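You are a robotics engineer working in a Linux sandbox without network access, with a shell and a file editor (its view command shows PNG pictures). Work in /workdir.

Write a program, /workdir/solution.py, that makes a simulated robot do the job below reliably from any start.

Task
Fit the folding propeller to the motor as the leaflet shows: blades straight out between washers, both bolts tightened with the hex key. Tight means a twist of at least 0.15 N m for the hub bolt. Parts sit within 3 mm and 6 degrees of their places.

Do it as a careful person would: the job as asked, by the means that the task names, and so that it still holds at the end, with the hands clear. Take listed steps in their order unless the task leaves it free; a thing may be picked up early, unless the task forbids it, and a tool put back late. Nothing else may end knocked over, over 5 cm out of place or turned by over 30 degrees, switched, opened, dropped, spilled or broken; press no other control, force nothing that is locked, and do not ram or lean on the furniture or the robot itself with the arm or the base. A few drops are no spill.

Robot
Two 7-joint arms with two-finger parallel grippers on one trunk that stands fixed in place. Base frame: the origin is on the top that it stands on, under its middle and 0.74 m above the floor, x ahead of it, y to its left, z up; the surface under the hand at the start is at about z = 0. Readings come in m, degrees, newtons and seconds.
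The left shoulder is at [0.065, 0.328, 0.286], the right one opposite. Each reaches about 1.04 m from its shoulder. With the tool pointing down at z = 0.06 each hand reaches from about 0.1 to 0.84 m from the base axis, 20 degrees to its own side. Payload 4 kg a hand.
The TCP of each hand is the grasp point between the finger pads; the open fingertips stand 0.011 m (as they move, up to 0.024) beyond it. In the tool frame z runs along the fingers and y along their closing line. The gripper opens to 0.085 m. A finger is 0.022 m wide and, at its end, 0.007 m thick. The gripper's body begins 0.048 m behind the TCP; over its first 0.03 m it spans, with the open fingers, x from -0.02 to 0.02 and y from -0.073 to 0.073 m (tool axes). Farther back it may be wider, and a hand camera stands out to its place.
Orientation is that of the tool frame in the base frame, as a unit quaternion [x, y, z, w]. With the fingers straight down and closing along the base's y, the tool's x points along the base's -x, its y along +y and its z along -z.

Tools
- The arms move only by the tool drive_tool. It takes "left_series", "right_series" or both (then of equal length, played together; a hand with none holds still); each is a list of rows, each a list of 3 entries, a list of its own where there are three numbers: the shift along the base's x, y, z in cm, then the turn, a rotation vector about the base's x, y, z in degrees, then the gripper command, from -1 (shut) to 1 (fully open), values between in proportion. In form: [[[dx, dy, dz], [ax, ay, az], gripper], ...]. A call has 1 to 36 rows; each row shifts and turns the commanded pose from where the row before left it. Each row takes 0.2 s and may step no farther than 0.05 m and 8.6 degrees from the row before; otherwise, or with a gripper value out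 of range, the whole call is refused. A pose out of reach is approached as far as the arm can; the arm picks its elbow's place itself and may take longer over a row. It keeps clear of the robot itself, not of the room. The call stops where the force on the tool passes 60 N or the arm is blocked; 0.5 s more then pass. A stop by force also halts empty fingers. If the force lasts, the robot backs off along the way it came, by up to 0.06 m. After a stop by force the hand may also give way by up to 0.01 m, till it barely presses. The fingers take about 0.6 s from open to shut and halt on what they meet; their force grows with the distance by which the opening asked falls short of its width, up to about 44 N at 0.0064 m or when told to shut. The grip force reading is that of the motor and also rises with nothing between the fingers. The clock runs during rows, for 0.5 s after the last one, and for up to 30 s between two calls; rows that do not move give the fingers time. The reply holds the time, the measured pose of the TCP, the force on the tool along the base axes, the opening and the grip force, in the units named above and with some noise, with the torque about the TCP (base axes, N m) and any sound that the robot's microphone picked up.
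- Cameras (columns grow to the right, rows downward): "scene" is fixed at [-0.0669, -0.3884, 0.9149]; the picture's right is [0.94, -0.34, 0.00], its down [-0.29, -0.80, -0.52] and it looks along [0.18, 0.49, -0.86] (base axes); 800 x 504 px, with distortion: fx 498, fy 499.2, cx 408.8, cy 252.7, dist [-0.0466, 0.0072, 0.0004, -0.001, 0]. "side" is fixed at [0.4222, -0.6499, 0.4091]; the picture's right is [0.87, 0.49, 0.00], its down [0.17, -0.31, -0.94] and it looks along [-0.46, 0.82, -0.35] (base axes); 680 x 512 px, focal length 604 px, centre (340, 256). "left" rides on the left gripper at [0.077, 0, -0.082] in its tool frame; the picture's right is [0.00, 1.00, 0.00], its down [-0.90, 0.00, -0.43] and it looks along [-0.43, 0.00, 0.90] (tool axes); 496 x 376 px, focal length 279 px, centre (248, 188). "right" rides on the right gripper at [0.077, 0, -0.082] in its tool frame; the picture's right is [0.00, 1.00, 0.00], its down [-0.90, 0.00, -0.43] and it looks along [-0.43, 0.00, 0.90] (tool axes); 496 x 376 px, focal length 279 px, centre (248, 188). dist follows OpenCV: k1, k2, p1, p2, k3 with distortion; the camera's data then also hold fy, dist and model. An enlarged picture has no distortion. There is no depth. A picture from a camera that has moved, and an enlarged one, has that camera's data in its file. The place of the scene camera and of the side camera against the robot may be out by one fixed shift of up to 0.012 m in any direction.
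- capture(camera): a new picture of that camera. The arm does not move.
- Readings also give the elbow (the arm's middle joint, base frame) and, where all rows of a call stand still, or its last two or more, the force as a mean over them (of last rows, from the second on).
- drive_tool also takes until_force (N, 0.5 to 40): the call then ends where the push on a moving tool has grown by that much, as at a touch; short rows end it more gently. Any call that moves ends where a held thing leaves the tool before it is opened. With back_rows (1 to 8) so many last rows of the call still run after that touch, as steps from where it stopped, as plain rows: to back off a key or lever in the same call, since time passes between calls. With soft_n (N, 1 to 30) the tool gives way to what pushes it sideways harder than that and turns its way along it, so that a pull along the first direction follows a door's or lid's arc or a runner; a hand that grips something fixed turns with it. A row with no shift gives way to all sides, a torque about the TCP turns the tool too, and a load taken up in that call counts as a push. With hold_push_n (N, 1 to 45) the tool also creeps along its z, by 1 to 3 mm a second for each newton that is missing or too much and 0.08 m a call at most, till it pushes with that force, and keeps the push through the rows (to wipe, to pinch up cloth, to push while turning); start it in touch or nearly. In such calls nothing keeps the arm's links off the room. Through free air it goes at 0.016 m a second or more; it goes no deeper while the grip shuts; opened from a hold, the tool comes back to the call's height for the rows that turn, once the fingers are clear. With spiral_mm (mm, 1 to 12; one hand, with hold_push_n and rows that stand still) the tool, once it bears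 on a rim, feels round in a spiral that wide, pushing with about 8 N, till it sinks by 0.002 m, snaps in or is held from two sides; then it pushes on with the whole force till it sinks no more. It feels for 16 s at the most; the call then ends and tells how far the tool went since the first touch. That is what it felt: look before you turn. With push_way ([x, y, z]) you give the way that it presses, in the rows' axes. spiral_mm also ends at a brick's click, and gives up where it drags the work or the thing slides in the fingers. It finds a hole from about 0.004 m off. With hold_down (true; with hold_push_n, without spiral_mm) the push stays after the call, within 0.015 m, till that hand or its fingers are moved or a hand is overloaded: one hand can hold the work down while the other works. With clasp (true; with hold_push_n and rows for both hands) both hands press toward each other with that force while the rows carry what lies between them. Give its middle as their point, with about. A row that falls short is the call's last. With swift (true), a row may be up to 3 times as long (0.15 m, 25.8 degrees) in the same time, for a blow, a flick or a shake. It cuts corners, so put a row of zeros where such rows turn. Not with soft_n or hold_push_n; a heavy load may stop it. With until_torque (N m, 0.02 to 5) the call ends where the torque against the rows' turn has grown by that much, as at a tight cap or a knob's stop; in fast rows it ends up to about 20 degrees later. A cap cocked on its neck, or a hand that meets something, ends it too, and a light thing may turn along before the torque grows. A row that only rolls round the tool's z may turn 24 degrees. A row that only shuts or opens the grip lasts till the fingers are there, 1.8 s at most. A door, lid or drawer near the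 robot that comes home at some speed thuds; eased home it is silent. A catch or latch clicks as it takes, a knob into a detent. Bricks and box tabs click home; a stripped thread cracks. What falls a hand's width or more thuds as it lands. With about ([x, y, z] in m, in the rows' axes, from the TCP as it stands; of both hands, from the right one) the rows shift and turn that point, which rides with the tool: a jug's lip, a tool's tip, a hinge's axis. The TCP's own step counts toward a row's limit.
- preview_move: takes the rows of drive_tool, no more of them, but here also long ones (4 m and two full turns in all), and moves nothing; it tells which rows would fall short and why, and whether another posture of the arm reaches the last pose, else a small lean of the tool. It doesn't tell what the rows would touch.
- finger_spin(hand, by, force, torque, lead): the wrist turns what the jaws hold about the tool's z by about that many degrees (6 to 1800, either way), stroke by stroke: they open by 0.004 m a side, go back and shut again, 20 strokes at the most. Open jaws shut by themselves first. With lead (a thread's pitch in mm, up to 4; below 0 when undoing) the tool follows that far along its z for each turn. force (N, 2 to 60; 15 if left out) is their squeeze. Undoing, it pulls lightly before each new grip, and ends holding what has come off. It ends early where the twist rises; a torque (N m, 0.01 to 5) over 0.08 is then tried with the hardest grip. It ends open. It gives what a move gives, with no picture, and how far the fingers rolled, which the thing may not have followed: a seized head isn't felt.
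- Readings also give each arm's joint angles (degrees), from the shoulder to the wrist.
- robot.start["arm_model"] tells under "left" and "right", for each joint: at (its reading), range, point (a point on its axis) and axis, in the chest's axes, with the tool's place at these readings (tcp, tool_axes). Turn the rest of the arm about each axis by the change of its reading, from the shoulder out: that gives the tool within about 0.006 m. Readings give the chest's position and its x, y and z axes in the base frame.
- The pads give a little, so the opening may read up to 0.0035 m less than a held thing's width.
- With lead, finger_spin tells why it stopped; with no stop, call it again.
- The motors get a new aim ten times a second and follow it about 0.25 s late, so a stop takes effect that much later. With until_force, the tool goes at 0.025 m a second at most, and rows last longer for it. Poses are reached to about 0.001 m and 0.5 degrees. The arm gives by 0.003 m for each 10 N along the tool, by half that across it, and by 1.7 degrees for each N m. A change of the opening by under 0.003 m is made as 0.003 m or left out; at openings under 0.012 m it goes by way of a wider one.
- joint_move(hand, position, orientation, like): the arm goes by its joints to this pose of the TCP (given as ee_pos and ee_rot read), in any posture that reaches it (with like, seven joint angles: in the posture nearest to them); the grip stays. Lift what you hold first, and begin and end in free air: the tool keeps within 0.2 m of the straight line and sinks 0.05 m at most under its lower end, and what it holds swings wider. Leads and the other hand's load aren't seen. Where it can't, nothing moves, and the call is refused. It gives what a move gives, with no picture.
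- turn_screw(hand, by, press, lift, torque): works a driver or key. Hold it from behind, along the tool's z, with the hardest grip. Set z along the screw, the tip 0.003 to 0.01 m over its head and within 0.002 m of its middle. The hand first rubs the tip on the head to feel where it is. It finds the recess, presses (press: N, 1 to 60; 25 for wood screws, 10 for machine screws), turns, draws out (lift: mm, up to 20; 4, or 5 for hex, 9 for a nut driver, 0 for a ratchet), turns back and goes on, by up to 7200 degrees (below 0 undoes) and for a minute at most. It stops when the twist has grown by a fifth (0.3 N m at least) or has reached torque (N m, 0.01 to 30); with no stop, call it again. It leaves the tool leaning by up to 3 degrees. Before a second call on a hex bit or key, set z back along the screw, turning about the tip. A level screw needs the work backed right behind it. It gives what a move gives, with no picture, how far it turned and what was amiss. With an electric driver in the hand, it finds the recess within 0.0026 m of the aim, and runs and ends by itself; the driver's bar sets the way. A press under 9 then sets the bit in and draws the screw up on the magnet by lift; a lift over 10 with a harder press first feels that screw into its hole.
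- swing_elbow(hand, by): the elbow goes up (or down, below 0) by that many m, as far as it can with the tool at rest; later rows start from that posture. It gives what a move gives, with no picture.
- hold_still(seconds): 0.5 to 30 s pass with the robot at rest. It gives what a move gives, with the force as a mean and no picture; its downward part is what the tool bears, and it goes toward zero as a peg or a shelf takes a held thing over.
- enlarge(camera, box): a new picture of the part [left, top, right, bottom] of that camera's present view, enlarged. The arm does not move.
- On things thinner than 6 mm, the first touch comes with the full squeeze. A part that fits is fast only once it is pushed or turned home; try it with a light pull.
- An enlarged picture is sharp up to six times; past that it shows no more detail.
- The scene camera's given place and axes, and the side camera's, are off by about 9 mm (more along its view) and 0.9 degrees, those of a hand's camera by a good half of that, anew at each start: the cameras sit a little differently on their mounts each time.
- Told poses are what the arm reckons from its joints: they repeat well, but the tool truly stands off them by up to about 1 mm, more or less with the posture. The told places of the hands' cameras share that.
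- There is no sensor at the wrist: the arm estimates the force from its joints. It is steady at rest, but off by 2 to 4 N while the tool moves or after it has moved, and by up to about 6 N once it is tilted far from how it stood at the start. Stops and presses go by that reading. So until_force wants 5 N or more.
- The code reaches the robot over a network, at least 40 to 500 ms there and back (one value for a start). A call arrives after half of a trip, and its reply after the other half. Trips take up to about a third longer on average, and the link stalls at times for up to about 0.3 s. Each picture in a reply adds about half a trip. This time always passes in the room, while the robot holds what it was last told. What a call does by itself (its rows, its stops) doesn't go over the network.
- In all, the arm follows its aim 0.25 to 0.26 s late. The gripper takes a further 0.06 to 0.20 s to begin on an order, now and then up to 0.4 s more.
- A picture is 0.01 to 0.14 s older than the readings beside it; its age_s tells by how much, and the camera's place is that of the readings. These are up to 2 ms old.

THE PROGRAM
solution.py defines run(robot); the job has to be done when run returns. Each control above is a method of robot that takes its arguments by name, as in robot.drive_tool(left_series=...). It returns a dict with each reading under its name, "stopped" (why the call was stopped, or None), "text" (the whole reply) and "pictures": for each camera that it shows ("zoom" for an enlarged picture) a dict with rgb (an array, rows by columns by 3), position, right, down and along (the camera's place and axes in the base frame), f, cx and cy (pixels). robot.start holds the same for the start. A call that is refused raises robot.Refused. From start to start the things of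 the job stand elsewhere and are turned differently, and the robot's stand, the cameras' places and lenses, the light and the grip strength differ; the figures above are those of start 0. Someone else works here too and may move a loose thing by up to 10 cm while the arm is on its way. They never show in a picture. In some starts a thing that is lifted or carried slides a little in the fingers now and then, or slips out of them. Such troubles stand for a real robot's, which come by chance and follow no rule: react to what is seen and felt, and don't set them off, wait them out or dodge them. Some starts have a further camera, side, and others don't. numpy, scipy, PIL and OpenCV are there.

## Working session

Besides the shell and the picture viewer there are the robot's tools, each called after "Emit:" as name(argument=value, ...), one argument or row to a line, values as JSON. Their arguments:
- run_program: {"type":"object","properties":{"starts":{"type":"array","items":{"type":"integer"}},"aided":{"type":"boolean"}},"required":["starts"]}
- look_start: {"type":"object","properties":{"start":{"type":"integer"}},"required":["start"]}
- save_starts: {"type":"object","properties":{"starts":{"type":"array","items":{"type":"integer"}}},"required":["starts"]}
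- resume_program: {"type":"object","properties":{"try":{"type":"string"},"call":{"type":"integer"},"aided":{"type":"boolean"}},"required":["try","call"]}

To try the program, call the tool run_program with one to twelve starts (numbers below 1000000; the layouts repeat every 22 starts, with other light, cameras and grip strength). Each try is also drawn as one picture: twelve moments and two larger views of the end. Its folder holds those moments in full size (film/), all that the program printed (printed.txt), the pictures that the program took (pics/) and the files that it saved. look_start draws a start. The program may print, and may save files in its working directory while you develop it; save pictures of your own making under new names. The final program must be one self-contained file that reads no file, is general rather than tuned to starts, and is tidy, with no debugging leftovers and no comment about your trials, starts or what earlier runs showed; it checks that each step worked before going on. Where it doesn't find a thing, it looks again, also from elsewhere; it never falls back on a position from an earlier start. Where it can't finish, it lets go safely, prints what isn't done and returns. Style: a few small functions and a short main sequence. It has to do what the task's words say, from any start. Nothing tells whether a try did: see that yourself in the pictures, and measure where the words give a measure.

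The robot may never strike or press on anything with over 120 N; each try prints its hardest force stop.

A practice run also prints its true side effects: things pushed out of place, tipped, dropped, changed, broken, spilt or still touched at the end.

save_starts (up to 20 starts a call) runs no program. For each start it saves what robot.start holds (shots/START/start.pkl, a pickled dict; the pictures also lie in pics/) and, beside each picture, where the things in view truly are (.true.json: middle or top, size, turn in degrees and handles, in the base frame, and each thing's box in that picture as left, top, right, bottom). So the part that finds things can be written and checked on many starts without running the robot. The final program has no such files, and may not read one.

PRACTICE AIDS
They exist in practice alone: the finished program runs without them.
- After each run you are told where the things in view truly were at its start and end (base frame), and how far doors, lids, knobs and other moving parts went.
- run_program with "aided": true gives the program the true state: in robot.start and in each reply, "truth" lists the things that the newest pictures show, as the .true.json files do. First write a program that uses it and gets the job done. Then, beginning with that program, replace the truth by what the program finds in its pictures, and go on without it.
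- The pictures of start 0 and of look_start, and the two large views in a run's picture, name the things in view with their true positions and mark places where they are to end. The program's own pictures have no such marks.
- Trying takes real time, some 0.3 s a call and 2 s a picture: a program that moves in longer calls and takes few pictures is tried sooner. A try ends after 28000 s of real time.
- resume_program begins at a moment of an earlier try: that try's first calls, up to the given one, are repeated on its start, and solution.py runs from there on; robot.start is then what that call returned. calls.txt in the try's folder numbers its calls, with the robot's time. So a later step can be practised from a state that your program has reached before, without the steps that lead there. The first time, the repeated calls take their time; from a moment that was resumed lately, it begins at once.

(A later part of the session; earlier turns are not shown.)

View /tmp/ends0.png

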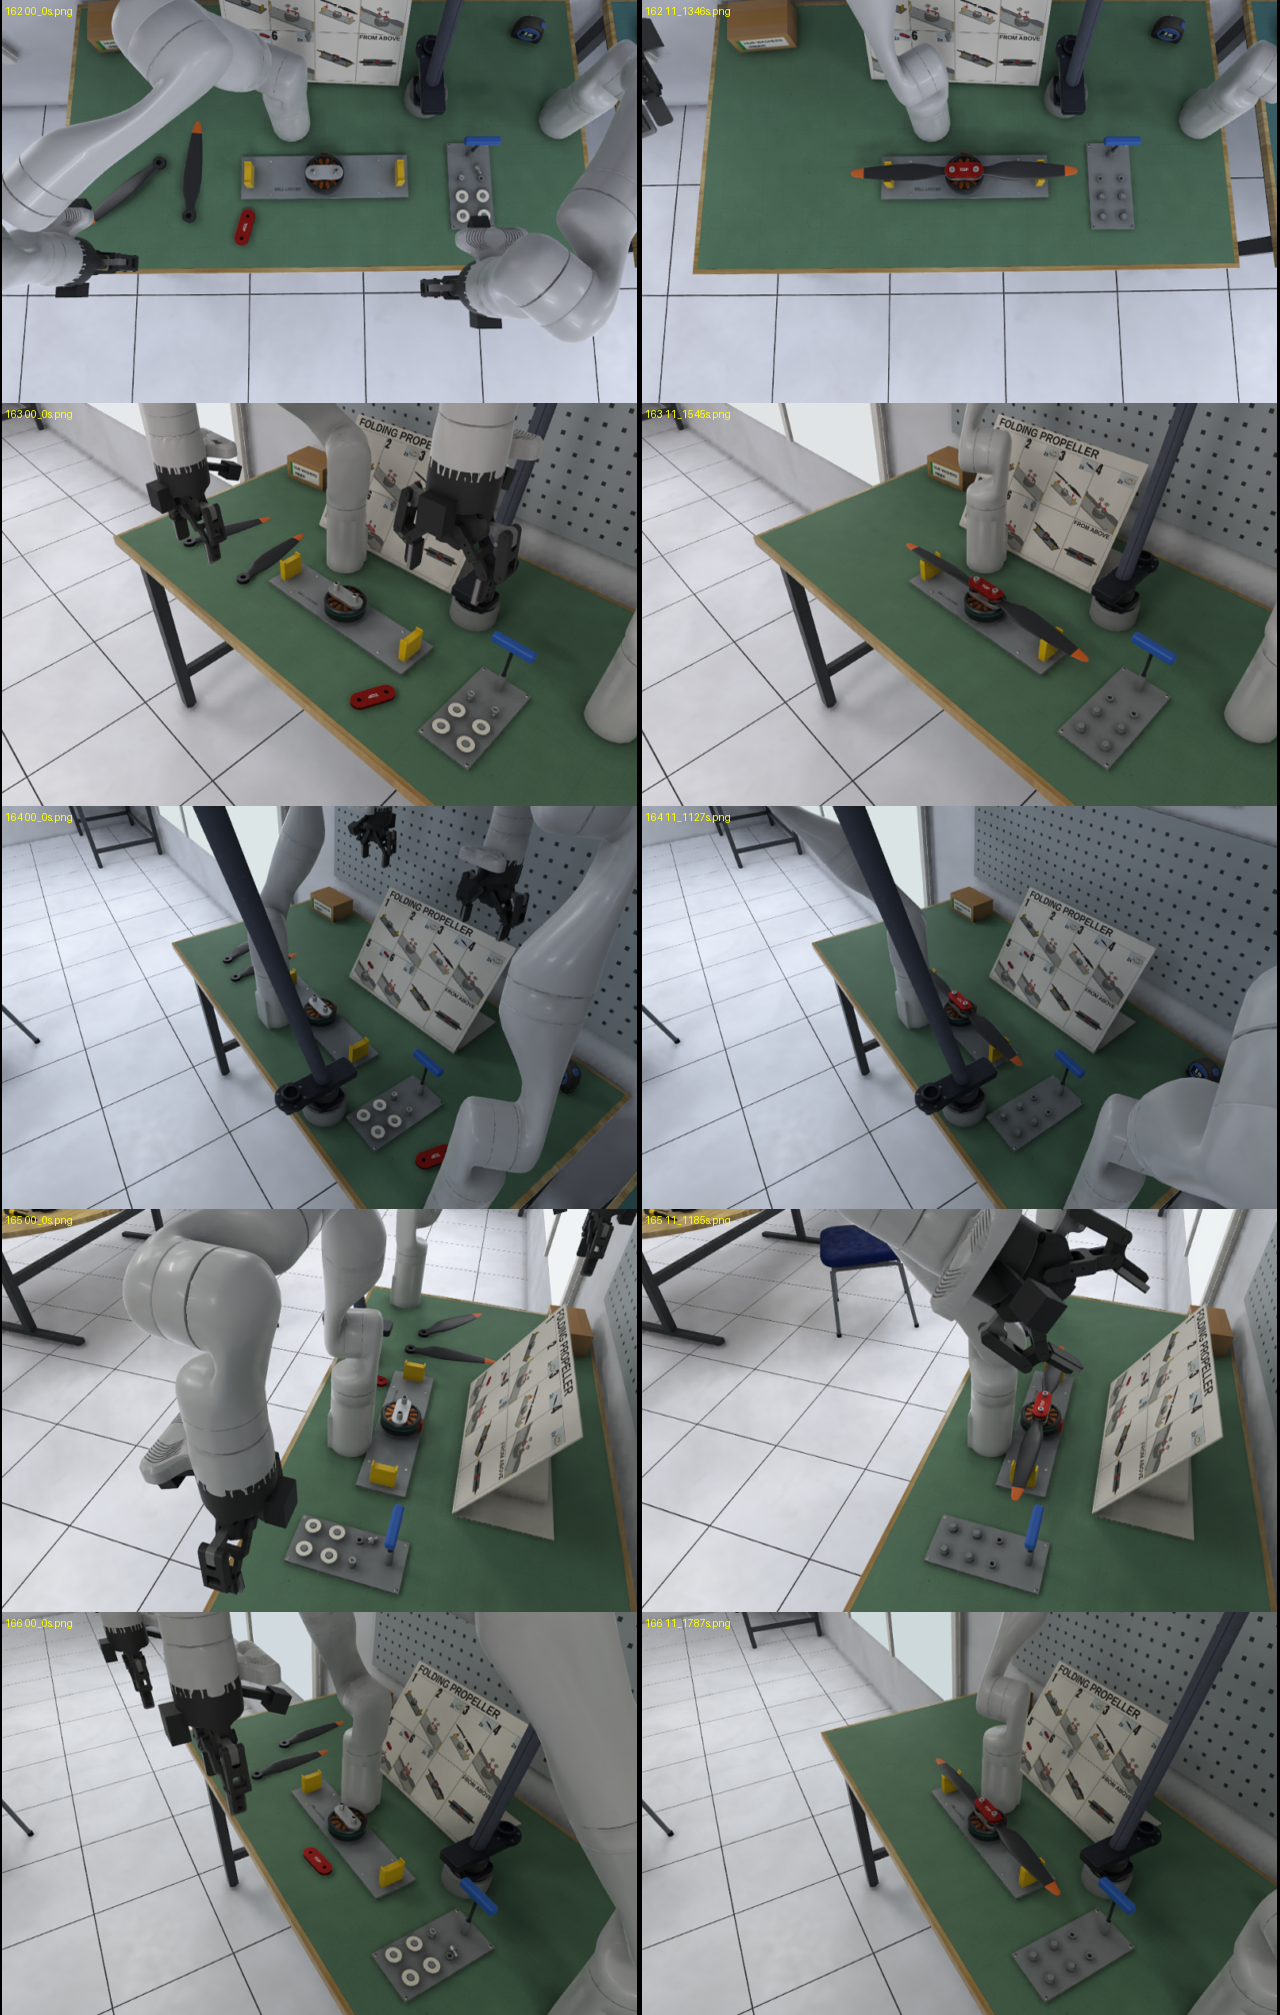

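View /tmp/ends1.png

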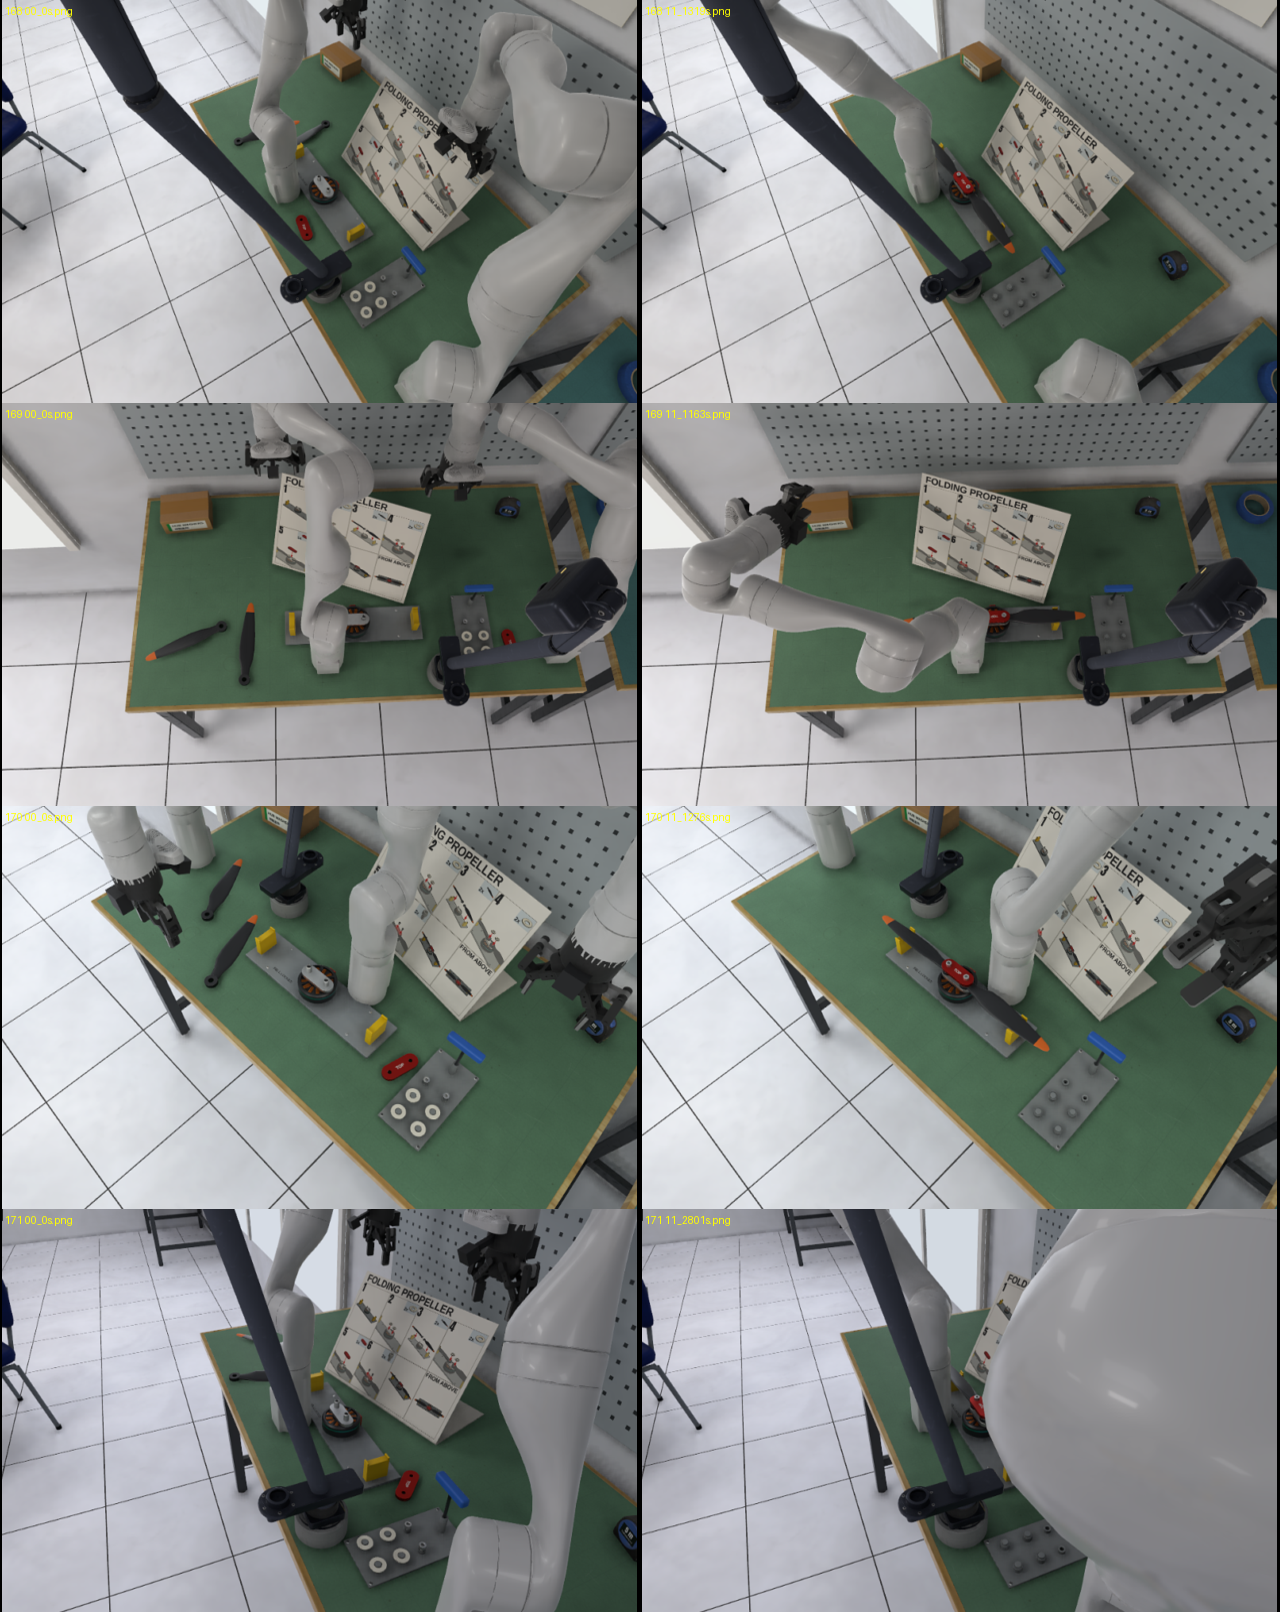

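View /workdir/runs/083_start171/film.png

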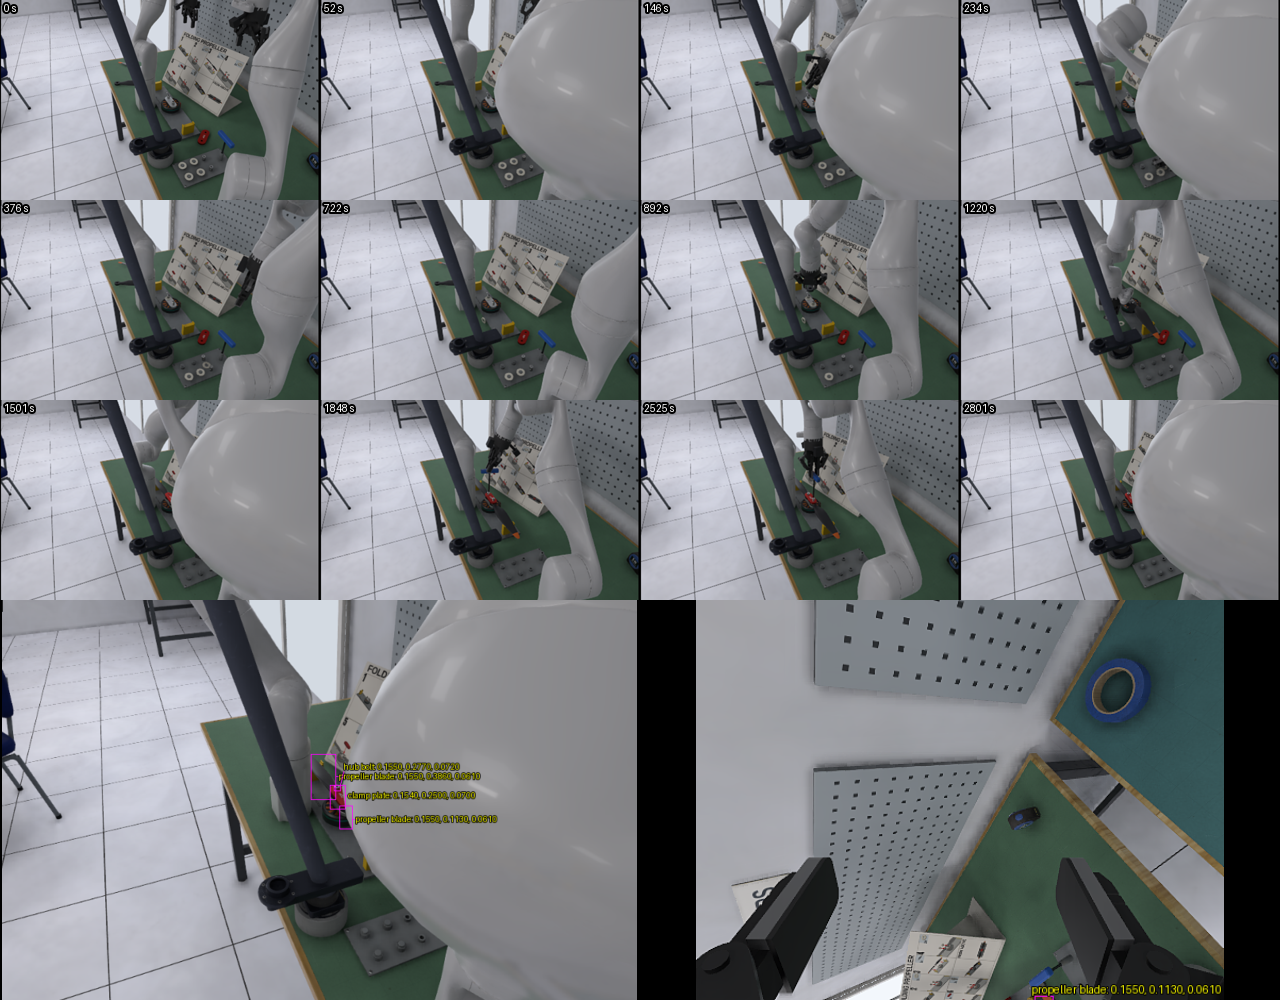

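```bash
cd /workdir; ls runs/083_start171/pics | tail -12; tail -25 runs/083_start171/calls.txt | cut -c1-200; echo; wc -l dev/src/*.py
```

```text
965_zoom.json
965_zoom.png
967_zoom.json
967_zoom.png
970_zoom.json
970_zoom.png
972_zoom.json
972_zoom.png
974_zoom.json
974_zoom.png
982_zoom.json
982_zoom.png
1172 2741.9 s drive_tool
1173 2743.4 s drive_tool
1174 2750.2 s joint_move
1175 2751.4 s drive_tool
1176 2751.8 s enlarge
1177 2754.3 s drive_tool
1178 2754.7 s enlarge
1179 2759.1 s drive_tool
1180 2766.2 s drive_tool
1181 2768.0 s drive_tool
1182 2769.9 s drive_tool
1183 2771.3 s drive_tool
1184 2771.7 s enlarge
1185 2773.8 s drive_tool
1186 2779.6 s joint_move
1187 2780.1 s enlarge
1188 2783.2 s joint_move
1189 2783.7 s enlarge
1190 2788.1 s joint_move
1191 2788.6 s enlarge
1192 2791.4 s joint_move
1193 2793.5 s joint_move
1194 2796.2 s joint_move
1195 2798.1 s joint_move
1196 2800.9 s joint_move

   176 dev/src/a_geometry.py
   170 dev/src/b_shapes.py
   192 dev/src/c_pictures.py
   219 dev/src/d_arms.py
   160 dev/src/e_room.py
   335 dev/src/f_planning.py
   312 dev/src/g_finding.py
   309 dev/src/h_handling.py
   144 dev/src/i_key.py
   104 dev/src/j_main.py
  2121 total
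```

```bash
cd /workdir; cat dev/sheet.py; python3 dev/sheet.py runs/083_start171 955 990 4; cat dev/src/j_main.py
```

```text
import sys,glob,cv2,numpy as np,os
d,a,b=sys.argv[1],int(sys.argv[2]),int(sys.argv[3]); W=int(sys.argv[4]) if len(sys.argv)>4 else 5
fs=sorted((int(os.path.basename(f).split('_')[0]),f) for f in glob.glob(f'/workdir/runs/{d}/pics/*.png'))
ims=[]
for n,f in fs:
    if a<=n<=b:
        im=cv2.resize(cv2.imread(f),(320,243)); cv2.putText(im,os.path.basename(f)[:-4],(3,16),0,.55,(0,255,255),2); ims.append(im)
while len(ims)%W: ims.append(ims[0]*0)
cv2.imwrite('/tmp/sheet.png',np.vstack([np.hstack(ims[i:i+W]) for i in range(0,len(ims),W)]))
print(len(ims))
# ---------------------------------------------------------------- main

Step = namedtuple("Step", "words work number shape base seat")
PLATE_STEP, KEY_STEP = 7, 10        # the key follows the nine parts


def stack():
    """The leaflet's parts in their order: each with the thing that it goes on, and its seat there."""
    z = BAR_TOP
    for shape, thick in ((WASHER, WASHER_THICK), (BLADE, ROOT_THICK), (WASHER, WASHER_THICK)):
        yield from ((shape, RIG, at(yaw=yaw) @ at(POST, 0, z)) for yaw in (0, 180))
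        z += thick
    yield PLATE, RIG, at(z=z)
    yield from ((BOLT, PLATE, hole) for hole in HOLES)


def fittings():
    return [Step(f"fit a {part[0].name}", fit_part, number, *part) for number, part in enumerate(stack(), 1)]


def open_steps(room):
    """What is still to do, in its order."""
    key = (KEY_STEP, KEY, TRAY, room.key_seat)
    steps = [step for step in [*fittings(), Step("put the key in its tube", fit_part, *key)]
             if all(thing.step != step.number for thing in room.things)]
    return steps + [Step("tighten a bolt", key_round, *key)] * (2 - sum(bolt.tight for bolt in room.every(BOLT)))


def find_again(room, thing):
    if thing.shape is LEAFLET:      # till it is seen, the arms keep clear of where it was
        views = [masked(room, arm.snap()) for arm in islice(outlooks(room), 4)]
        thing.pose = next(iter(find_leaflet(room, views)), thing.pose)
    else:
        room.things.remove(thing)
        search(room, thing.shape, thing.middle() * (1, 1, thing.shape is KEY))      # the key may still stand in a bolt's head


def inspect(room):
    """Looks whether the fitted plate, washers and blades are still in their seats, as far as they lie open."""
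    for step in fittings()[PLATE_STEP - 1::-1]:
        for part in [thing for thing in room.things if thing.step == step.number and room.lies_open(thing)]:
            try:
                part.step = None
                look_down_on(room, part)
                check_seat(room, part, step, FROM_AFAR)
            except Lost:
                find_again(room, part)


def work(room):
    """Takes step after step and tries again what fails. It looks the work over after a mishap, before the key and at the end."""
    fewest = np.inf
    while steps := open_steps(room):
        room.setbacks, fewest = room.setbacks + 1 if len(steps) >= fewest else 0, min(fewest, len(steps))
        if room.setbacks > 24:
            raise Trouble(f"it does not work to {steps[0].words}")
        lost = []
        try:
            steps[0].work(room, steps[0])
        except Lost as trouble:
            lost.append(trouble.thing)
        except Exception as trouble:
            print(f"Trying again: {trouble}.")
            lost += room.every(LEAFLET) if isinstance(trouble, Bump) else []       # the one tall thing that is loose
        lost += [arm.part for arm in room.arms if arm.part]
        for arm in room.arms:
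            let_go(arm)
        for thing in lost:
            find_again(room, thing)
        if lost or steps[0].number == KEY_STEP - 1 or not open_steps(room):
            inspect(room)


def get_ready(room):
    for arm in room.arms:
        arm.rise_to(400)
    for arm in room.arms:
        arm.calibrate()
    survey(room)
    survey_tray(room)
    key = room.the(KEY)
    key.step, room.key_seat = KEY_STEP, at(z=TRAY_TOP, yaw=heading((inv(room.the(TRAY).pose) @ key.pose)[:, 0]))


def clear_away(room):
    """Puts down whatever is still in a hand, and parks the arms."""
    for arm in room.arms:
        let_go(arm)
    for arm in room.arms:
        try:
            if arm.busy:
                travel(room, arm, PARKED)
        except Trouble:
            arm.rise_to(300)


def run(robot):
    room = Room(robot)
    try:
        get_ready(room)
        work(room)
    except Exception as trouble:
        print(f"Stopped: {trouble}. Not done: {', '.join(step.words for step in open_steps(room))}.")
    clear_away(room)Traceback (most recent call last):
  File "/workdir/dev/sheet.py", line 9, in <module>
    cv2.imwrite('/tmp/sheet.png',np.vstack([np.hstack(ims[i:i+W]) for i in range(0,len(ims),W)]))
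                                 ~~~~~~~~~^^^^^^^^^^^^^^^^^^^^^^^^^^^^^^^^^^^^^^^^^^^^^^^^^^^^^^
    return _nx.concatenate(arrs, 0, dtype=dtype, casting=casting)
           ~~~~~~~~~~~~~~~^^^^^^^^^^^^^^^^^^^^^^^^^^^^^^^^^^^^^^^
ValueError: need at least one array to concatenate
```

View /tmp/sheet.png

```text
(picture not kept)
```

```bash
cd /workdir; cat dev/src/h_handling.py
```

```text
# ---------------------------------------------------------------- handling

FROM_AFAR = 5.0     # how far off a part may seem when it is seen from a lookout
ASIDE = np.array([at(*shift) for radius in (20, 40, 60) for shift in circle(radius, 0, corners=12)])
PECKS = [(0, 0)] * 2 + [tuple(p[:2]) for r, count in ((0.9, 6), (1.9, 8), (2.9, 9)) for p in circle(r, 0, corners=count)]
LEANS = (0, 3, -3, 6, -6, 1.5, -1.5)        # where the tip of a bolt may be that has tipped between the fingers


def close_up(arm, thing):
    """An enlarged picture of a thing, or of a blade's root."""
    points = thing.shape.points
    return arm.zoom(put(thing.pose, points[points[:, 0] < 70]), 20 if thing.shape is BOLT else 13, thing.shape)


def look_again(room, arm, thing):
    """Measures a thing anew from close by."""
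    arm.jaws(LOOKING)
    shape, view, others = thing.shape, close_up(arm, thing), room.solids(but=thing)
    hidden = [solid for solid in others if solid[:, 2].max() > thing.middle()[2]]
    rolled = BLADE_ROLLED if shape is BLADE and thing.face_up is False else at()
    fit = match(view, shape, [thing.pose @ rolled], 8, doubt_in(shape, thing.pose), hidden)
    sure, T, least = fit.quality, fit.pose @ inv(rolled), 0.75 if shape is BOLT else 0.6
    if slant(thing.pose) > 3 and (shape is BOLT or shape is WASHER and sure < 0.72):        # it may lean another way
        stray, least = stray_fit(view, shape, view.project(thing.middle()), others), 0.4
        sure, T = stray if sure < 0.72 or stray[0] > sure + 0.1 else (sure, T)
    if sure < least:
        raise Lost(thing)
    thing.pose = T


def feel_down(arm, depth):
    """Lowers the hand till it, or what it holds, touches. Tells whether it did within the depth."""
    return bool(arm.move(at(z=-depth) @ arm.aim, stride=1.5, until_force=7))


def grip_at(arm, thing, tool, grip):
    """Lowers the open hand to the pose tool and shuts it on a part. Its height and its gap tell whether the part is there."""
    arm.jaws(grip.opening)
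    arm.move(at(z=14) @ tool)
    touched = feel_down(arm, 14 + grip.delve)
    if arm.tool[2, 3] > tool[2, 3] + 2.5:
        raise Lost(thing)
    if touched and thing.shape is WASHER:
        arm.move(at(z=-1.5) @ arm.tool)         # or the fingertips would ride up over it
    if thing.shape is BOLT and not thing.is_fallen():
        arm.jaws(0, 17)                         # the first squeeze turns its head square, and tips it
    arm.jaws(*(33, 30, 27, 24) * (thing.shape is WASHER), 0)       # snapped at, a washer jumps away
    if abs(arm.gap + 1 - grip.width) > 4:
        arm.jaws(grip.opening)
        raise Lost(thing)
    arm.part, arm.in_hand, arm.least_gap, thing.step = thing, inv(arm.tool) @ thing.pose, arm.gap - 4, None


def pick(room, thing, stop):
    """Takes a part up. Gives the stop at which it can be put back."""
    arm, grip = stop.arm, stop.grasp
    found_again = room.misses_at(thing) > 0 and room.finds_at(thing.pose) > 0
    room.misses.append(stop)
    arm.jaws(LOOKING)
    travel(room, arm, stop.posture)
    with suppress(*[Lost] * found_again):       # then it is only hidden from this side
        look_again(room, arm, thing)
    change = min((step_between(stop.pose, thing.pose @ at(yaw=spin)) for spin in thing.shape.spins), key=lambda s: norm(s[3:]))
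    if norm(change[:3]) > 9 or norm(change[3:]) > 12:
        raise Trouble(f"the {thing.shape.name} has moved")
    thing.pose = nudged(stop.pose, change)
    tool = thing.pose @ inv(grip.in_hand)
    try:
        grip_at(arm, thing, tool, grip)
        back = stop._replace(pose=at(z=grip.drop) @ arm.held)
    finally:
        arm.move(at(z=RISE) @ tool)
    room.misses.pop()
    return back


def marks_of(base):
    return put(base.pose, np.vstack([loop for loop, _ in MARKS[base.shape].rims]))


def base_at(room, T):
    """The thing that has a seat at the pose T, or None for a plain place."""
    bases = [(plate, 25) for plate in room.every(PLATE) if plate.step] + [(room.the(RIG), 25), (room.the(TRAY), 8)]
    return next((base for base, reach in bases if slant(T) < 30 and cdist(marks_of(base)[:, :2], [T[:2, 3]]).min() < reach), None)


def seat_on(base, T):
    """The pose T in the frame of a base, centred on the hole or post that it is meant for."""
    seat = inv(base.pose) @ T
    for centre in (loop.mean(0)[:2] for loop, _ in MARKS[base.shape].rims):
        if norm(centre - seat[:2, 3]) < 8:
            seat[:2, 3] = centre
    return seat


def free_poses(room, arm, poses):
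    """Those of the poses, all close by, to which the hand can bring what it holds."""
    space = Space(room, arm, without=arm.part)
    return (T for T in poses if min(space.clearances(arm.chain.polished(arm.joints[None], T @ inv(arm.in_hand)))) > 3)


def vantage(room, arm, marks, T):
    """A pose near T for the held part, at which the camera sees the marks past it."""
    view, part = arm.wide_view, arm.part

    def sight(S):
        tool = S @ inv(arm.in_hand)
        view.camera = tool @ arm.mount
        solids = [put(tool, solid) for solid in finger_solids(arm.gap)] + part.shape.placed(S) + room.solids(but=part)
        return min(view.shows(marks + (0, 0, 0.5), view.cover(solids, 1)).mean(), 0.45) - distance(S, T) / 400

    return next(free_poses(room, arm, takewhile(lambda S: S is not T, sorted([T, *(ASIDE @ T)], key=sight, reverse=True))), T)


def check_hold(arm):
    """Measures how the part sits in the fingers. A long one may have swung between them."""
    shape, view = arm.part.shape, close_up(arm, arm.part)
    lean, (slip, turn) = 0.3 if shape is BOLT else 3, (0.1, 0.01) if shape.spins is ROUND else (1, 2)
    for swing in (0,) if shape.spins is ROUND else (0, -7, 7):
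        fit = match(view, shape, [arm.tool @ pose(turn=(0, swing, 0)) @ arm.in_hand], 8, (3, 3, slip, lean, lean, turn))
        if fit.quality > (0.65 if swing else 0.5):
            arm.in_hand = inv(arm.tool) @ fit.pose
            return


def check_key_hold(room, arm, T):
    """The same for the key, which may have swung or slid. Its dark tip needs a place near T with plain ground behind it."""
    sight = (arm.held - arm.tool @ arm.mount)[:3, 3]
    clutter = np.vstack([put(thing.pose, thing.shape.points) for thing in room.things if thing is not arm.part])
    clutter, fits = clutter[clutter[:, 2] > 12], []
    shifts = [pose((0, 0, KEY_LONG - 12 - slip), (0, swing, 0)) @ at(z=12 - KEY_LONG)
              for slip, swing in product((0, 4, 8), np.arange(-15, 16, 1.5))]
    plainest = sorted(ASIDE @ T, key=lambda S: -norm(np.cross(clutter - S[:3, 3], sight), axis=1).min())
    for S in [*islice(free_poses(room, arm, plainest), 4), T]:
        arm.bring(S)
        fit = match(close_up(arm, arm.part), HELD_KEY, arm.held @ np.array(shifts), 8, (3, 3, 2, 3, 3, 2))
        fits.append((fit.quality, inv(arm.tool) @ fit.pose))
        if fit.quality > 0.88:
            break
    arm.in_hand = finest([(0.7, arm.in_hand), *fits])[1]


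def line_up(room, arm, base, seat):
    """Measures the held part and the base that has its seat. Gives the height at which it is clear of the base."""
    goal, marks = base.pose @ seat, marks_of(base)
    marks = marks[norm(marks[:, :2] - goal[:2, 3], axis=1) < (70 if base.shape is not TRAY else 10)]
    clear = max(marks[:, 2].max() - goal[2, 3], 0) + 4
    above = at(z=clear + 4) @ goal
    arm.bring(vantage(room, arm, marks, above))
    view = arm.zoom(marks.mean(0), np.ptp(marks[:, :2], axis=0).max() / 2 + 18)
    turn = 0.5 if base.shape is PLATE else 0.01        # the long edges of the others have shown their turn better
    fit = match(view, MARKS[base.shape], [base.pose], 6, (4, 4, 0.05, 0.01, 0.01, turn), room.solids(but=base))
    if fit.quality > 0.6:
        base.pose = fit.pose
    if arm.part.shape is KEY:
        check_key_hold(room, arm, above)
    else:
        check_hold(arm)
    return clear


def lower_onto(room, arm, goal):
    """Lowers the held part to its goal, feeling round for the seat where it catches. Gives the goal as found."""
    base = base_at(room, goal)
    if not base:
        arm.bring(at(z=14) @ goal)
        feel_down(arm, 15)
        return goal
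    seat, across = seat_on(base, goal), np.cross(arm.tool[:3, 1], (0, 0, 1))[:2]
    for attempt, peck in enumerate([*np.outer(LEANS, across), *PECKS[8:16]] if arm.part.shape is BOLT else PECKS):
        if attempt in (0, 1, 8, 16):
            clear = line_up(room, arm, base, seat)
        above = at(*peck, clear) @ base.pose @ seat
        arm.bring(above)
        feel_down(arm, clear + 1)
        if arm.held[2, 3] < goal[2, 3] + max(1.8, 0.4 * (clear - 4)):
            return base.pose @ seat
        arm.bring(above)
    raise Trouble(f"the {arm.part.shape.name} does not go onto its seat")


def set_down(room, stop):
    arm, part = stop.arm, stop.arm.part
    travel(room, arm, stop.posture)
    height, goal = arm.tool[2, 3], stop.pose
    try:
        with suppress(Lost):        # it may have dropped into its seat
            goal = lower_onto(room, arm, goal)
            for T in way_on(part.shape, goal, stop.grasp)[0]:
                arm.move(T)
        part.pose, arm.part = at(z=-stop.grasp.drop) @ goal, None
        arm.jaws(stop.grasp.opening)
        for T in way_on(part.shape, goal, stop.grasp)[1]:
            arm.move(T)
    finally:
        arm.rise_to(height)
    if not part.face_up:
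        raise Lost(part)        # it has to be looked at from all sides
    look_again(room, arm, part)


def let_go(arm):
    """If there is something between the shut fingers, lowers it till it rests, wherever that is, and opens."""
    if arm.grip == -1 and arm.gap > 1.5:
        arm.part, height = None, arm.tool[2, 3]
        arm.move(at(z=-height) @ arm.tool, stride=20, until_force=7)
        arm.jaws(arm.gap + 12)
        arm.rise_to(height)


def carry(room, thing, move):
    """Takes a part from one stop to another. If it can't be set down there, it goes back."""
    back = pick(room, thing, move.first)
    try:
        set_down(room, move.second)
    except Trouble:
        if back.arm.part:
            room.misses += [move.first, move.second]
            set_down(room, back)
        raise


def drag(room, thing):
    """Presses the shut fingertips on a part that can't be grasped where it is, and draws it into the open."""
    arm, posture, tool, shift = plan_drag(room, thing)
    outside = at(*shift[:2], 6) @ tool
    arm.jaws(0)
    travel(room, arm, posture)
    arm.move(outside)
    if not arm.move(at(z=6) @ tool, stride=5, until_force=12):
        feel_down(arm, 18)
        arm.move(at(z=-1.5) @ arm.tool)
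        arm.move(at(*shift) @ arm.aim, stride=5, until_force=20)
    arm.move(outside)
    arm.rise_to(tool[2, 3] + RISE)
    thing.pose = at(*shift) @ thing.pose
    raise Lost(thing)


def straighten(room, blade, goal):
    """Turns a blade that is on its post, but off its rest, back onto it. That undoes any tightening."""
    arm, posture, (_, first, *swing, above) = plan_swing(room, blade, goal)
    arm.jaws(60)
    travel(room, arm, posture)
    if not arm.move(first, stride=5, until_force=7):
        arm.jaws(50, 45, 40, 0)
        for T in swing:
            arm.move(T, stride=5, until_force=15)
        arm.jaws(60)
    arm.rise_to(above[2, 3])
    for bolt in room.every(BOLT):
        bolt.firm = bolt.tight = False
    blade.pose = goal
    look_down_on(room, blade)


def next_places(room, thing, goal):
    """Where a part may go next: to its goal, or to where it is stood up, turned over or looked at first."""
    if thing.is_fallen() and thing.shape is KEY:
        return [goal @ at(yaw=yaw) for yaw in range(0, 180, 30)]
    if thing.is_fallen():
        sleeves = [room.the(TRAY).pose @ T for T in SLEEVES]
        return [T for T in sleeves if all(distance(T, bolt.pose) > 5 for bolt in room.every(BOLT))]
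    if thing.face_up:
        return [goal]
    return [T if thing.face_up is None else on_end(thing.shape, T) for T in resting_places(room, thing)]


def check_seat(room, thing, step, slack=2.5):
    """Marks a part as fitted if it was last seen in the step's seat, to within the slack. Tells whether it was."""
    goal, mark = room.the(step.base).pose @ step.seat, at()
    turn = min(norm(step_between(goal, thing.pose @ at(yaw=spin))[3:]) for spin in thing.shape.spins)
    askew = {BLADE: min(1.2 + room.setbacks / 3, 2.5), PLATE: 3, KEY: 20}.get(thing.shape, 10)
    if thing.shape is KEY:      # it may lean in its tube, and its handle shows best
        mark, slack = at(z=KEY_LONG - 9), 9
    if distance(goal @ mark, thing.pose @ mark) < slack and turn < askew:
        thing.step = step.number
    return thing.step == step.number


def is_in_the_way(room, thing):
    """Whether a part lies on the motor's stand."""
    x, y, _ = put(inv(room.the(RIG).pose) @ thing.pose, thing.shape.points).T
    return ((abs(x) < 200) & (abs(y) < 52)).any()


def fit_part(room, step):
    """Moves a loose part to its seat, or a step toward it. One that has fallen on the motor comes first."""
    goal = room.the(step.base).pose @ step.seat
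    loose = sorted((thing for thing in room.every(step.shape) if not thing.step),
                   key=lambda thing: distance(thing.pose, goal) + 30 * slant(thing.pose))
    loose = [thing for thing in loose if is_in_the_way(room, thing) and room.setbacks < 8] or loose
    if check_seat(room, loose[0], step):
        return
    for blade in (thing for thing in loose if thing.shape is BLADE and (abs(thing.pose - goal)[:3, 3] < (5, 5, 12)).all()):
        straighten(room, blade, goal)
        check_seat(room, blade, step, FROM_AFAR)
        return
    for thing in loose:
        stubborn = room.misses_at(thing) > 3 and DICE.random() < 0.5
        if not stubborn and not room.is_under_blade(thing) and (move := plan_move(room, thing, next_places(room, thing, goal))):
            carry(room, thing, move)
            check_seat(room, thing, step)
            return
    if step.shape in LYING and not loose[-1].is_fallen():
        raise Lost(loose[-1])       # no hand can take it as it seems to stand
    drag(room, loose[-1])
```

```bash
cd /workdir; ls runs/083_start171/pics/*.png | xargs -n1 basename | sort -n | tail -8; python3 dev/sheet.py 083_start171 1170 1200 4; cp /tmp/sheet.png /tmp/s171.png; ls runs/083_start167/pics/*.png | xargs -n1 basename | sort -n | tr '\n' ' ' | cut -c1-6000; awk '$2>1000 && $2<1400' runs/083_start167/calls.txt | awk '{printf "%s:%s:%s ", $1,$2,$4}' | cut -c1-5000
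```

```text
1211_zoom.png
1219_zoom.png
1249_zoom.png
1251_zoom.png
1257_zoom.png
1260_zoom.png
1262_zoom.png
1264_zoom.png
4
000_left.png 000_right.png 000_scene.png 000_side.png 003_left.png 007_zoom.png 008_right.png 011_zoom.png 022_left.png 029_left.png 040_right.png 047_right.png 050_zoom.png 051_zoom.png 052_zoom.png 053_zoom.png 067_zoom.png 080_left.png 081_zoom.png 082_zoom.png 084_zoom.png 085_zoom.png 086_zoom.png 087_zoom.png 089_zoom.png 090_zoom.png 091_zoom.png 092_zoom.png 093_zoom.png 095_zoom.png 096_zoom.png 097_zoom.png 098_zoom.png 099_zoom.png 100_zoom.png 102_zoom.png 103_zoom.png 105_left.png 106_zoom.png 107_zoom.png 108_zoom.png 109_zoom.png 111_zoom.png 112_zoom.png 113_zoom.png 114_zoom.png 115_zoom.png 117_zoom.png 118_zoom.png 120_left.png 121_zoom.png 122_zoom.png 123_zoom.png 125_zoom.png 132_zoom.png 147_left.png 148_zoom.png 149_zoom.png 154_zoom.png 165_left.png 166_zoom.png 167_zoom.png 171_zoom.png 179_zoom.png 180_zoom.png 187_zoom.png 190_zoom.png 200_zoom.png 201_zoom.png 208_zoom.png 219_zoom.png 229_right.png 231_right.png 233_right.png 235_zoom.png 237_zoom.png 239_zoom.png 241_zoom.png 243_zoom.png 255_zoom.png 257_zoom.png 269_zoom.png 290_zoom.png 292_zoom.png 307_zoom.png 313_zoom.png 325_zoom.png 331_zoom.png 343_zoom.png 344_zoom.png 350_zoom.png 356_zoom.png 367_zoom.png 368_zoom.png 374_zoom.png 385_zoom.png 400_zoom.png 404_left.png 405_zoom.png 406_zoom.png 407_zoom.png 408_zoom.png 409_zoom.png 411_zoom.png 413_zoom.png 416_zoom.png 426_zoom.png 427_zoom.png 433_zoom.png 446_left.png 447_zoom.png 448_zoom.png 450_zoom.png 452_zoom.png 454_zoom.png 457_zoom.png 468_left.png 469_zoom.png 470_zoom.png 472_zoom.png 474_zoom.png 476_zoom.png 481_zoom.png 497_left.png 498_zoom.png 499_zoom.png 501_zoom.png 503_zoom.png 505_zoom.png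 510_zoom.png 523_zoom.png 524_zoom.png 530_zoom.png 532_zoom.png 540_zoom.png 541_zoom.png 547_zoom.png 558_zoom.png 572_zoom.png 575_zoom.png 579_zoom.png 597_right.png 598_zoom.png 599_zoom.png 604_zoom.png 616_zoom.png 619_zoom.png 631_zoom.png 646_zoom.png 647_zoom.png 653_zoom.png 664_zoom.png 678_zoom.png 679_zoom.png 685_zoom.png 696_zoom.png 711_right.png 712_zoom.png 713_zoom.png 714_zoom.png 715_zoom.png 716_zoom.png 717_zoom.png 718_zoom.png 721_zoom.png 723_zoom.png 726_zoom.png 729_right.png 730_zoom.png 731_zoom.png 735_zoom.png 737_zoom.png 739_zoom.png 742_right.png 743_zoom.png 744_zoom.png 748_zoom.png 759_zoom.png 761_zoom.png 764_left.png 765_zoom.png 766_zoom.png 770_zoom.png 772_zoom.png 774_zoom.png 777_left.png 778_zoom.png 779_zoom.png 784_zoom.png 786_zoom.png 788_zoom.png 791_left.png 792_zoom.png 793_zoom.png 797_zoom.png 799_zoom.png 801_zoom.png 804_left.png 805_zoom.png 806_zoom.png 810_zoom.png 812_zoom.png 815_zoom.png 818_left.png 819_zoom.png 820_zoom.png 824_zoom.png 826_zoom.png 828_zoom.png 831_left.png 832_zoom.png 833_zoom.png 834_zoom.png 835_zoom.png 836_zoom.png 837_zoom.png 838_zoom.png 839_zoom.png 840_zoom.png 841_zoom.png 842_zoom.png 843_zoom.png 844_zoom.png 845_zoom.png 846_zoom.png 847_zoom.png 851_left.png 852_zoom.png 853_zoom.png 857_zoom.png 859_zoom.png 861_zoom.png 864_left.png 865_zoom.png 866_zoom.png 870_zoom.png 872_zoom.png 874_zoom.png 877_left.png 878_zoom.png 879_zoom.png 883_zoom.png 885_zoom.png 888_zoom.png 891_left.png 892_zoom.png 893_zoom.png 902_zoom.png 904_zoom.png 906_zoom.png 909_right.png 910_zoom.png 911_zoom.png 912_zoom.png 913_zoom.png 914_zoom.png 915_zoom.png 916_zoom.png 917_zoom.png 918_zoom.png 919_zoom.png 920_zoom.png 921_zoom.png 922_zoom.png 923_zoom.png 924_zoom.png 925_zoom.png 927_zoom.png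 928_zoom.png 929_zoom.png 930_zoom.png 931_zoom.png 932_zoom.png 933_zoom.png 934_zoom.png 935_zoom.png 939_right.png 940_zoom.png 941_zoom.png 946_zoom.png 948_zoom.png 951_zoom.png 959_left.png 960_zoom.png 961_zoom.png 967_zoom.png 969_zoom.png 971_zoom.png 974_left.png 975_zoom.png 976_zoom.png 981_zoom.png 983_zoom.png 985_zoom.png 988_left.png 989_zoom.png 990_zoom.png 991_zoom.png 992_zoom.png 993_zoom.png 994_zoom.png 995_zoom.png 996_zoom.png 997_zoom.png 998_zoom.png 999_zoom.png 1000_zoom.png 1001_zoom.png 1002_zoom.png 1003_zoom.png 1004_zoom.png 1006_zoom.png 1007_zoom.png 1008_zoom.png 1011_left.png 1012_zoom.png 1013_zoom.png 1022_zoom.png 1031_zoom.png 1033_zoom.png 1036_left.png 1037_zoom.png 1038_zoom.png 1047_zoom.png 1049_zoom.png 1051_zoom.png 1055_right.png 1056_zoom.png 1057_zoom.png 1059_zoom.png 1061_zoom.png 1064_zoom.png 1067_right.png 1068_zoom.png 1069_zoom.png 1077_zoom.png 1079_zoom.png 1081_zoom.png 1084_left.png 1085_zoom.png 1086_zoom.png 1090_zoom.png 1092_zoom.png 1095_zoom.png 1098_left.png 1099_zoom.png 1100_zoom.png 1104_zoom.png 1106_zoom.png 1108_zoom.png 1111_left.png 1112_zoom.png 1113_zoom.png 1114_zoom.png 1115_zoom.png 1116_zoom.png 1117_zoom.png 1118_zoom.png 1119_zoom.png 1120_zoom.png 1121_zoom.png 1122_zoom.png 1123_zoom.png 1124_zoom.png 1125_zoom.png 1126_zoom.png 1127_zoom.png 1128_zoom.png 1129_zoom.png 1130_zoom.png 1131_zoom.png 1132_zoom.png 1135_left.png 1136_zoom.png 1137_zoom.png 1140_zoom.png 1150_zoom.png 1155_zoom.png 1158_right.png 1159_zoom.png 1160_zoom.png 1164_zoom.png 1166_zoom.png 1168_zoom.png 1176_left.png 1177_zoom.png 1178_zoom.png 1183_zoom.png 1185_zoom.png 1194_zoom.png 1203_left.png 1204_zoom.png 1205_zoom.png 1210_zoom.png 1212_zoom.png 1214_zoom.png 
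445:1003.0:joint_move 446:1003.2:enlarge 447:1005.9:drive_tool 448:1013.0:joint_move 449:1019.2:joint_move 450:1022.0:joint_move 451:1022.2:enlarge 452:1023.4:drive_tool 453:1024.9:drive_tool 454:1028.7:drive_tool 455:1029.6:drive_tool 456:1032.2:drive_tool 457:1034.1:drive_tool 458:1035.9:joint_move 459:1037.6:joint_move 460:1040.2:joint_move 461:1043.3:joint_move 462:1045.1:drive_tool 463:1045.3:enlarge 464:1045.6:enlarge 465:1046.8:drive_tool 466:1048.7:drive_tool 467:1049.8:drive_tool 468:1051.6:drive_tool 469:1052.7:drive_tool 470:1052.9:enlarge 471:1057.4:joint_move 472:1057.5:enlarge 473:1059.2:drive_tool 474:1061.9:drive_tool 475:1063.7:drive_tool 476:1065.6:drive_tool 477:1069.6:joint_move 478:1073.4:joint_move 479:1075.4:drive_tool 480:1075.5:enlarge 481:1075.8:enlarge 482:1077.4:drive_tool 483:1079.3:drive_tool 484:1080.4:drive_tool 485:1082.3:drive_tool 486:1082.4:enlarge 487:1096.0:joint_move 488:1097.7:joint_move 489:1099.3:joint_move 490:1101.1:joint_move 491:1103.1:joint_move 492:1105.5:joint_move 493:1108.1:joint_move 494:1110.5:joint_move 495:1113.0:joint_move 496:1115.2:joint_move 497:1115.4:enlarge 498:1117.3:drive_tool 499:1118.8:drive_tool 500:1121.4:drive_tool 501:1122.7:drive_tool 502:1124.6:drive_tool 503:1126.0:joint_move 504:1128.6:joint_move 505:1130.0:drive_tool 506:1132.9:drive_tool 507:1134.0:drive_tool 508:1135.9:drive_tool 509:1136.9:drive_tool 510:1137.1:enlarge 511:1143.8:joint_move 512:1149.2:joint_move 513:1149.3:enlarge 514:1164.3:joint_move 515:1170.7:joint_move 516:1173.1:joint_move 517:1173.2:enlarge 518:1175.3:drive_tool 519:1176.8:drive_tool 520:1179.5:drive_tool 521:1180.8:drive_tool 522:1182.5:drive_tool 523:1184.8:joint_move 524:1187.2:joint_move 525:1190.5:joint_move 526:1192.9:joint_move 527:1195.4:joint_move 528:1198.9:joint_move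 529:1201.5:joint_move 530:1203.7:joint_move 531:1205.4:drive_tool 532:1211.7:joint_move 533:1218.1:joint_move 534:1218.2:capture 535:1218.5:enlarge 536:1222.3:enlarge 537:1225.4:joint_move 538:1227.3:joint_move 539:1229.2:joint_move 540:1232.1:joint_move 541:1232.3:enlarge 542:1234.6:drive_tool 543:1237.4:joint_move 544:1240.2:joint_move 545:1243.0:joint_move 546:1245.8:joint_move 547:1248.1:joint_move 548:1250.7:joint_move 549:1252.4:joint_move 550:1254.8:joint_move 551:1256.4:joint_move 552:1258.0:joint_move 553:1258.2:enlarge 554:1262.9:joint_move 555:1263.1:enlarge 556:1264.7:drive_tool 557:1267.2:joint_move 558:1269.7:joint_move 559:1272.2:joint_move 560:1274.8:joint_move 561:1277.2:joint_move 562:1278.9:joint_move 563:1281.4:joint_move 564:1282.8:joint_move 565:1285.0:joint_move 566:1288.0:joint_move 567:1288.1:enlarge 568:1290.2:drive_tool 569:1291.7:drive_tool 570:1294.3:drive_tool 571:1295.6:drive_tool 572:1297.3:drive_tool 573:1300.3:joint_move 574:1303.3:joint_move 575:1305.5:joint_move 576:1308.7:joint_move 577:1312.6:joint_move 578:1314.8:joint_move 579:1316.8:joint_move 580:1318.6:joint_move 581:1320.2:drive_tool 582:1320.3:enlarge 583:1320.7:enlarge 584:1321.6:drive_tool 585:1323.9:drive_tool 586:1325.0:drive_tool 587:1326.9:drive_tool 588:1328.1:drive_tool 589:1328.3:enlarge 590:1330.5:drive_tool 591:1334.0:joint_move 592:1336.7:joint_move 593:1339.3:joint_move 594:1342.3:joint_move 595:1345.2:joint_move 596:1348.0:joint_move 597:1350.9:joint_move 598:1353.6:joint_move 599:1353.8:enlarge 600:1355.0:drive_tool 601:1356.5:drive_tool 602:1359.2:drive_tool 603:1361.0:drive_tool 604:1362.1:drive_tool 605:1364.0:drive_tool 606:1366.5:joint_move 607:1369.8:joint_move 608:1372.6:joint_move 609:1376.1:joint_move 610:1379.2:joint_move 611:1381.2:joint_move 612:1382.8:drive_tool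 613:1383.0:enlarge 614:1383.3:enlarge 615:1384.3:drive_tool 616:1386.8:drive_tool 617:1388.4:drive_tool 618:1390.3:drive_tool 619:1391.4:drive_tool 620:1391.6:enlarge 621:1393.7:joint_move 622:1395.1:joint_move 623:1397.4:joint_move 624:1399.7:joint_move 
```

View /tmp/s171.png

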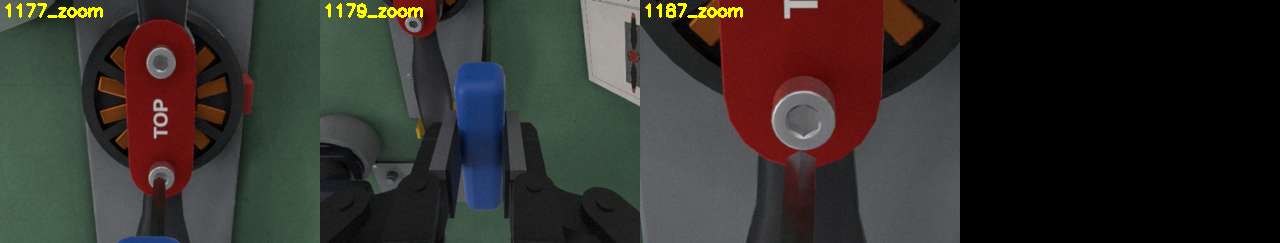

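```bash
cd /workdir; python3 dev/sheet.py 083_start171 1245 1300 3; cp /tmp/sheet.png /tmp/s171.png; python3 dev/sheet.py 083_start167 555 760 6; cp /tmp/sheet.png /tmp/s167.png
```

```text
6
42
```

View /tmp/s171.png

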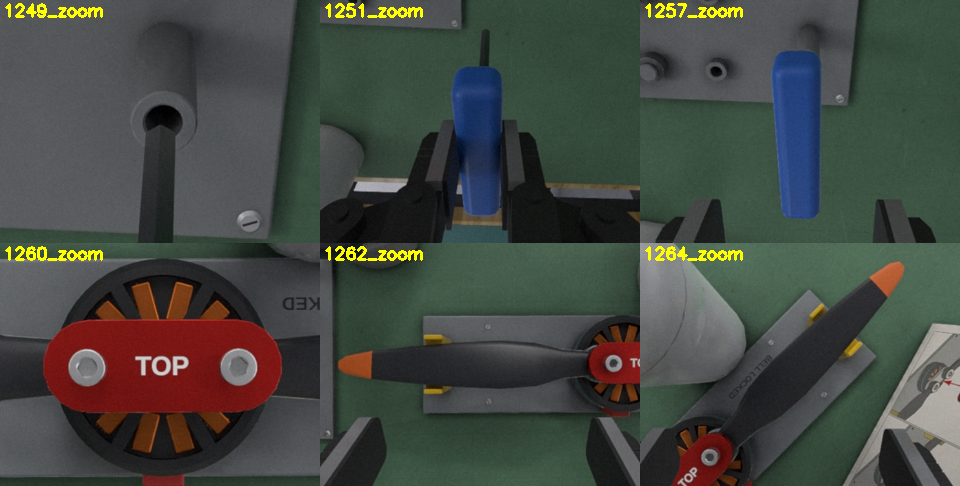

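View /tmp/s167.png

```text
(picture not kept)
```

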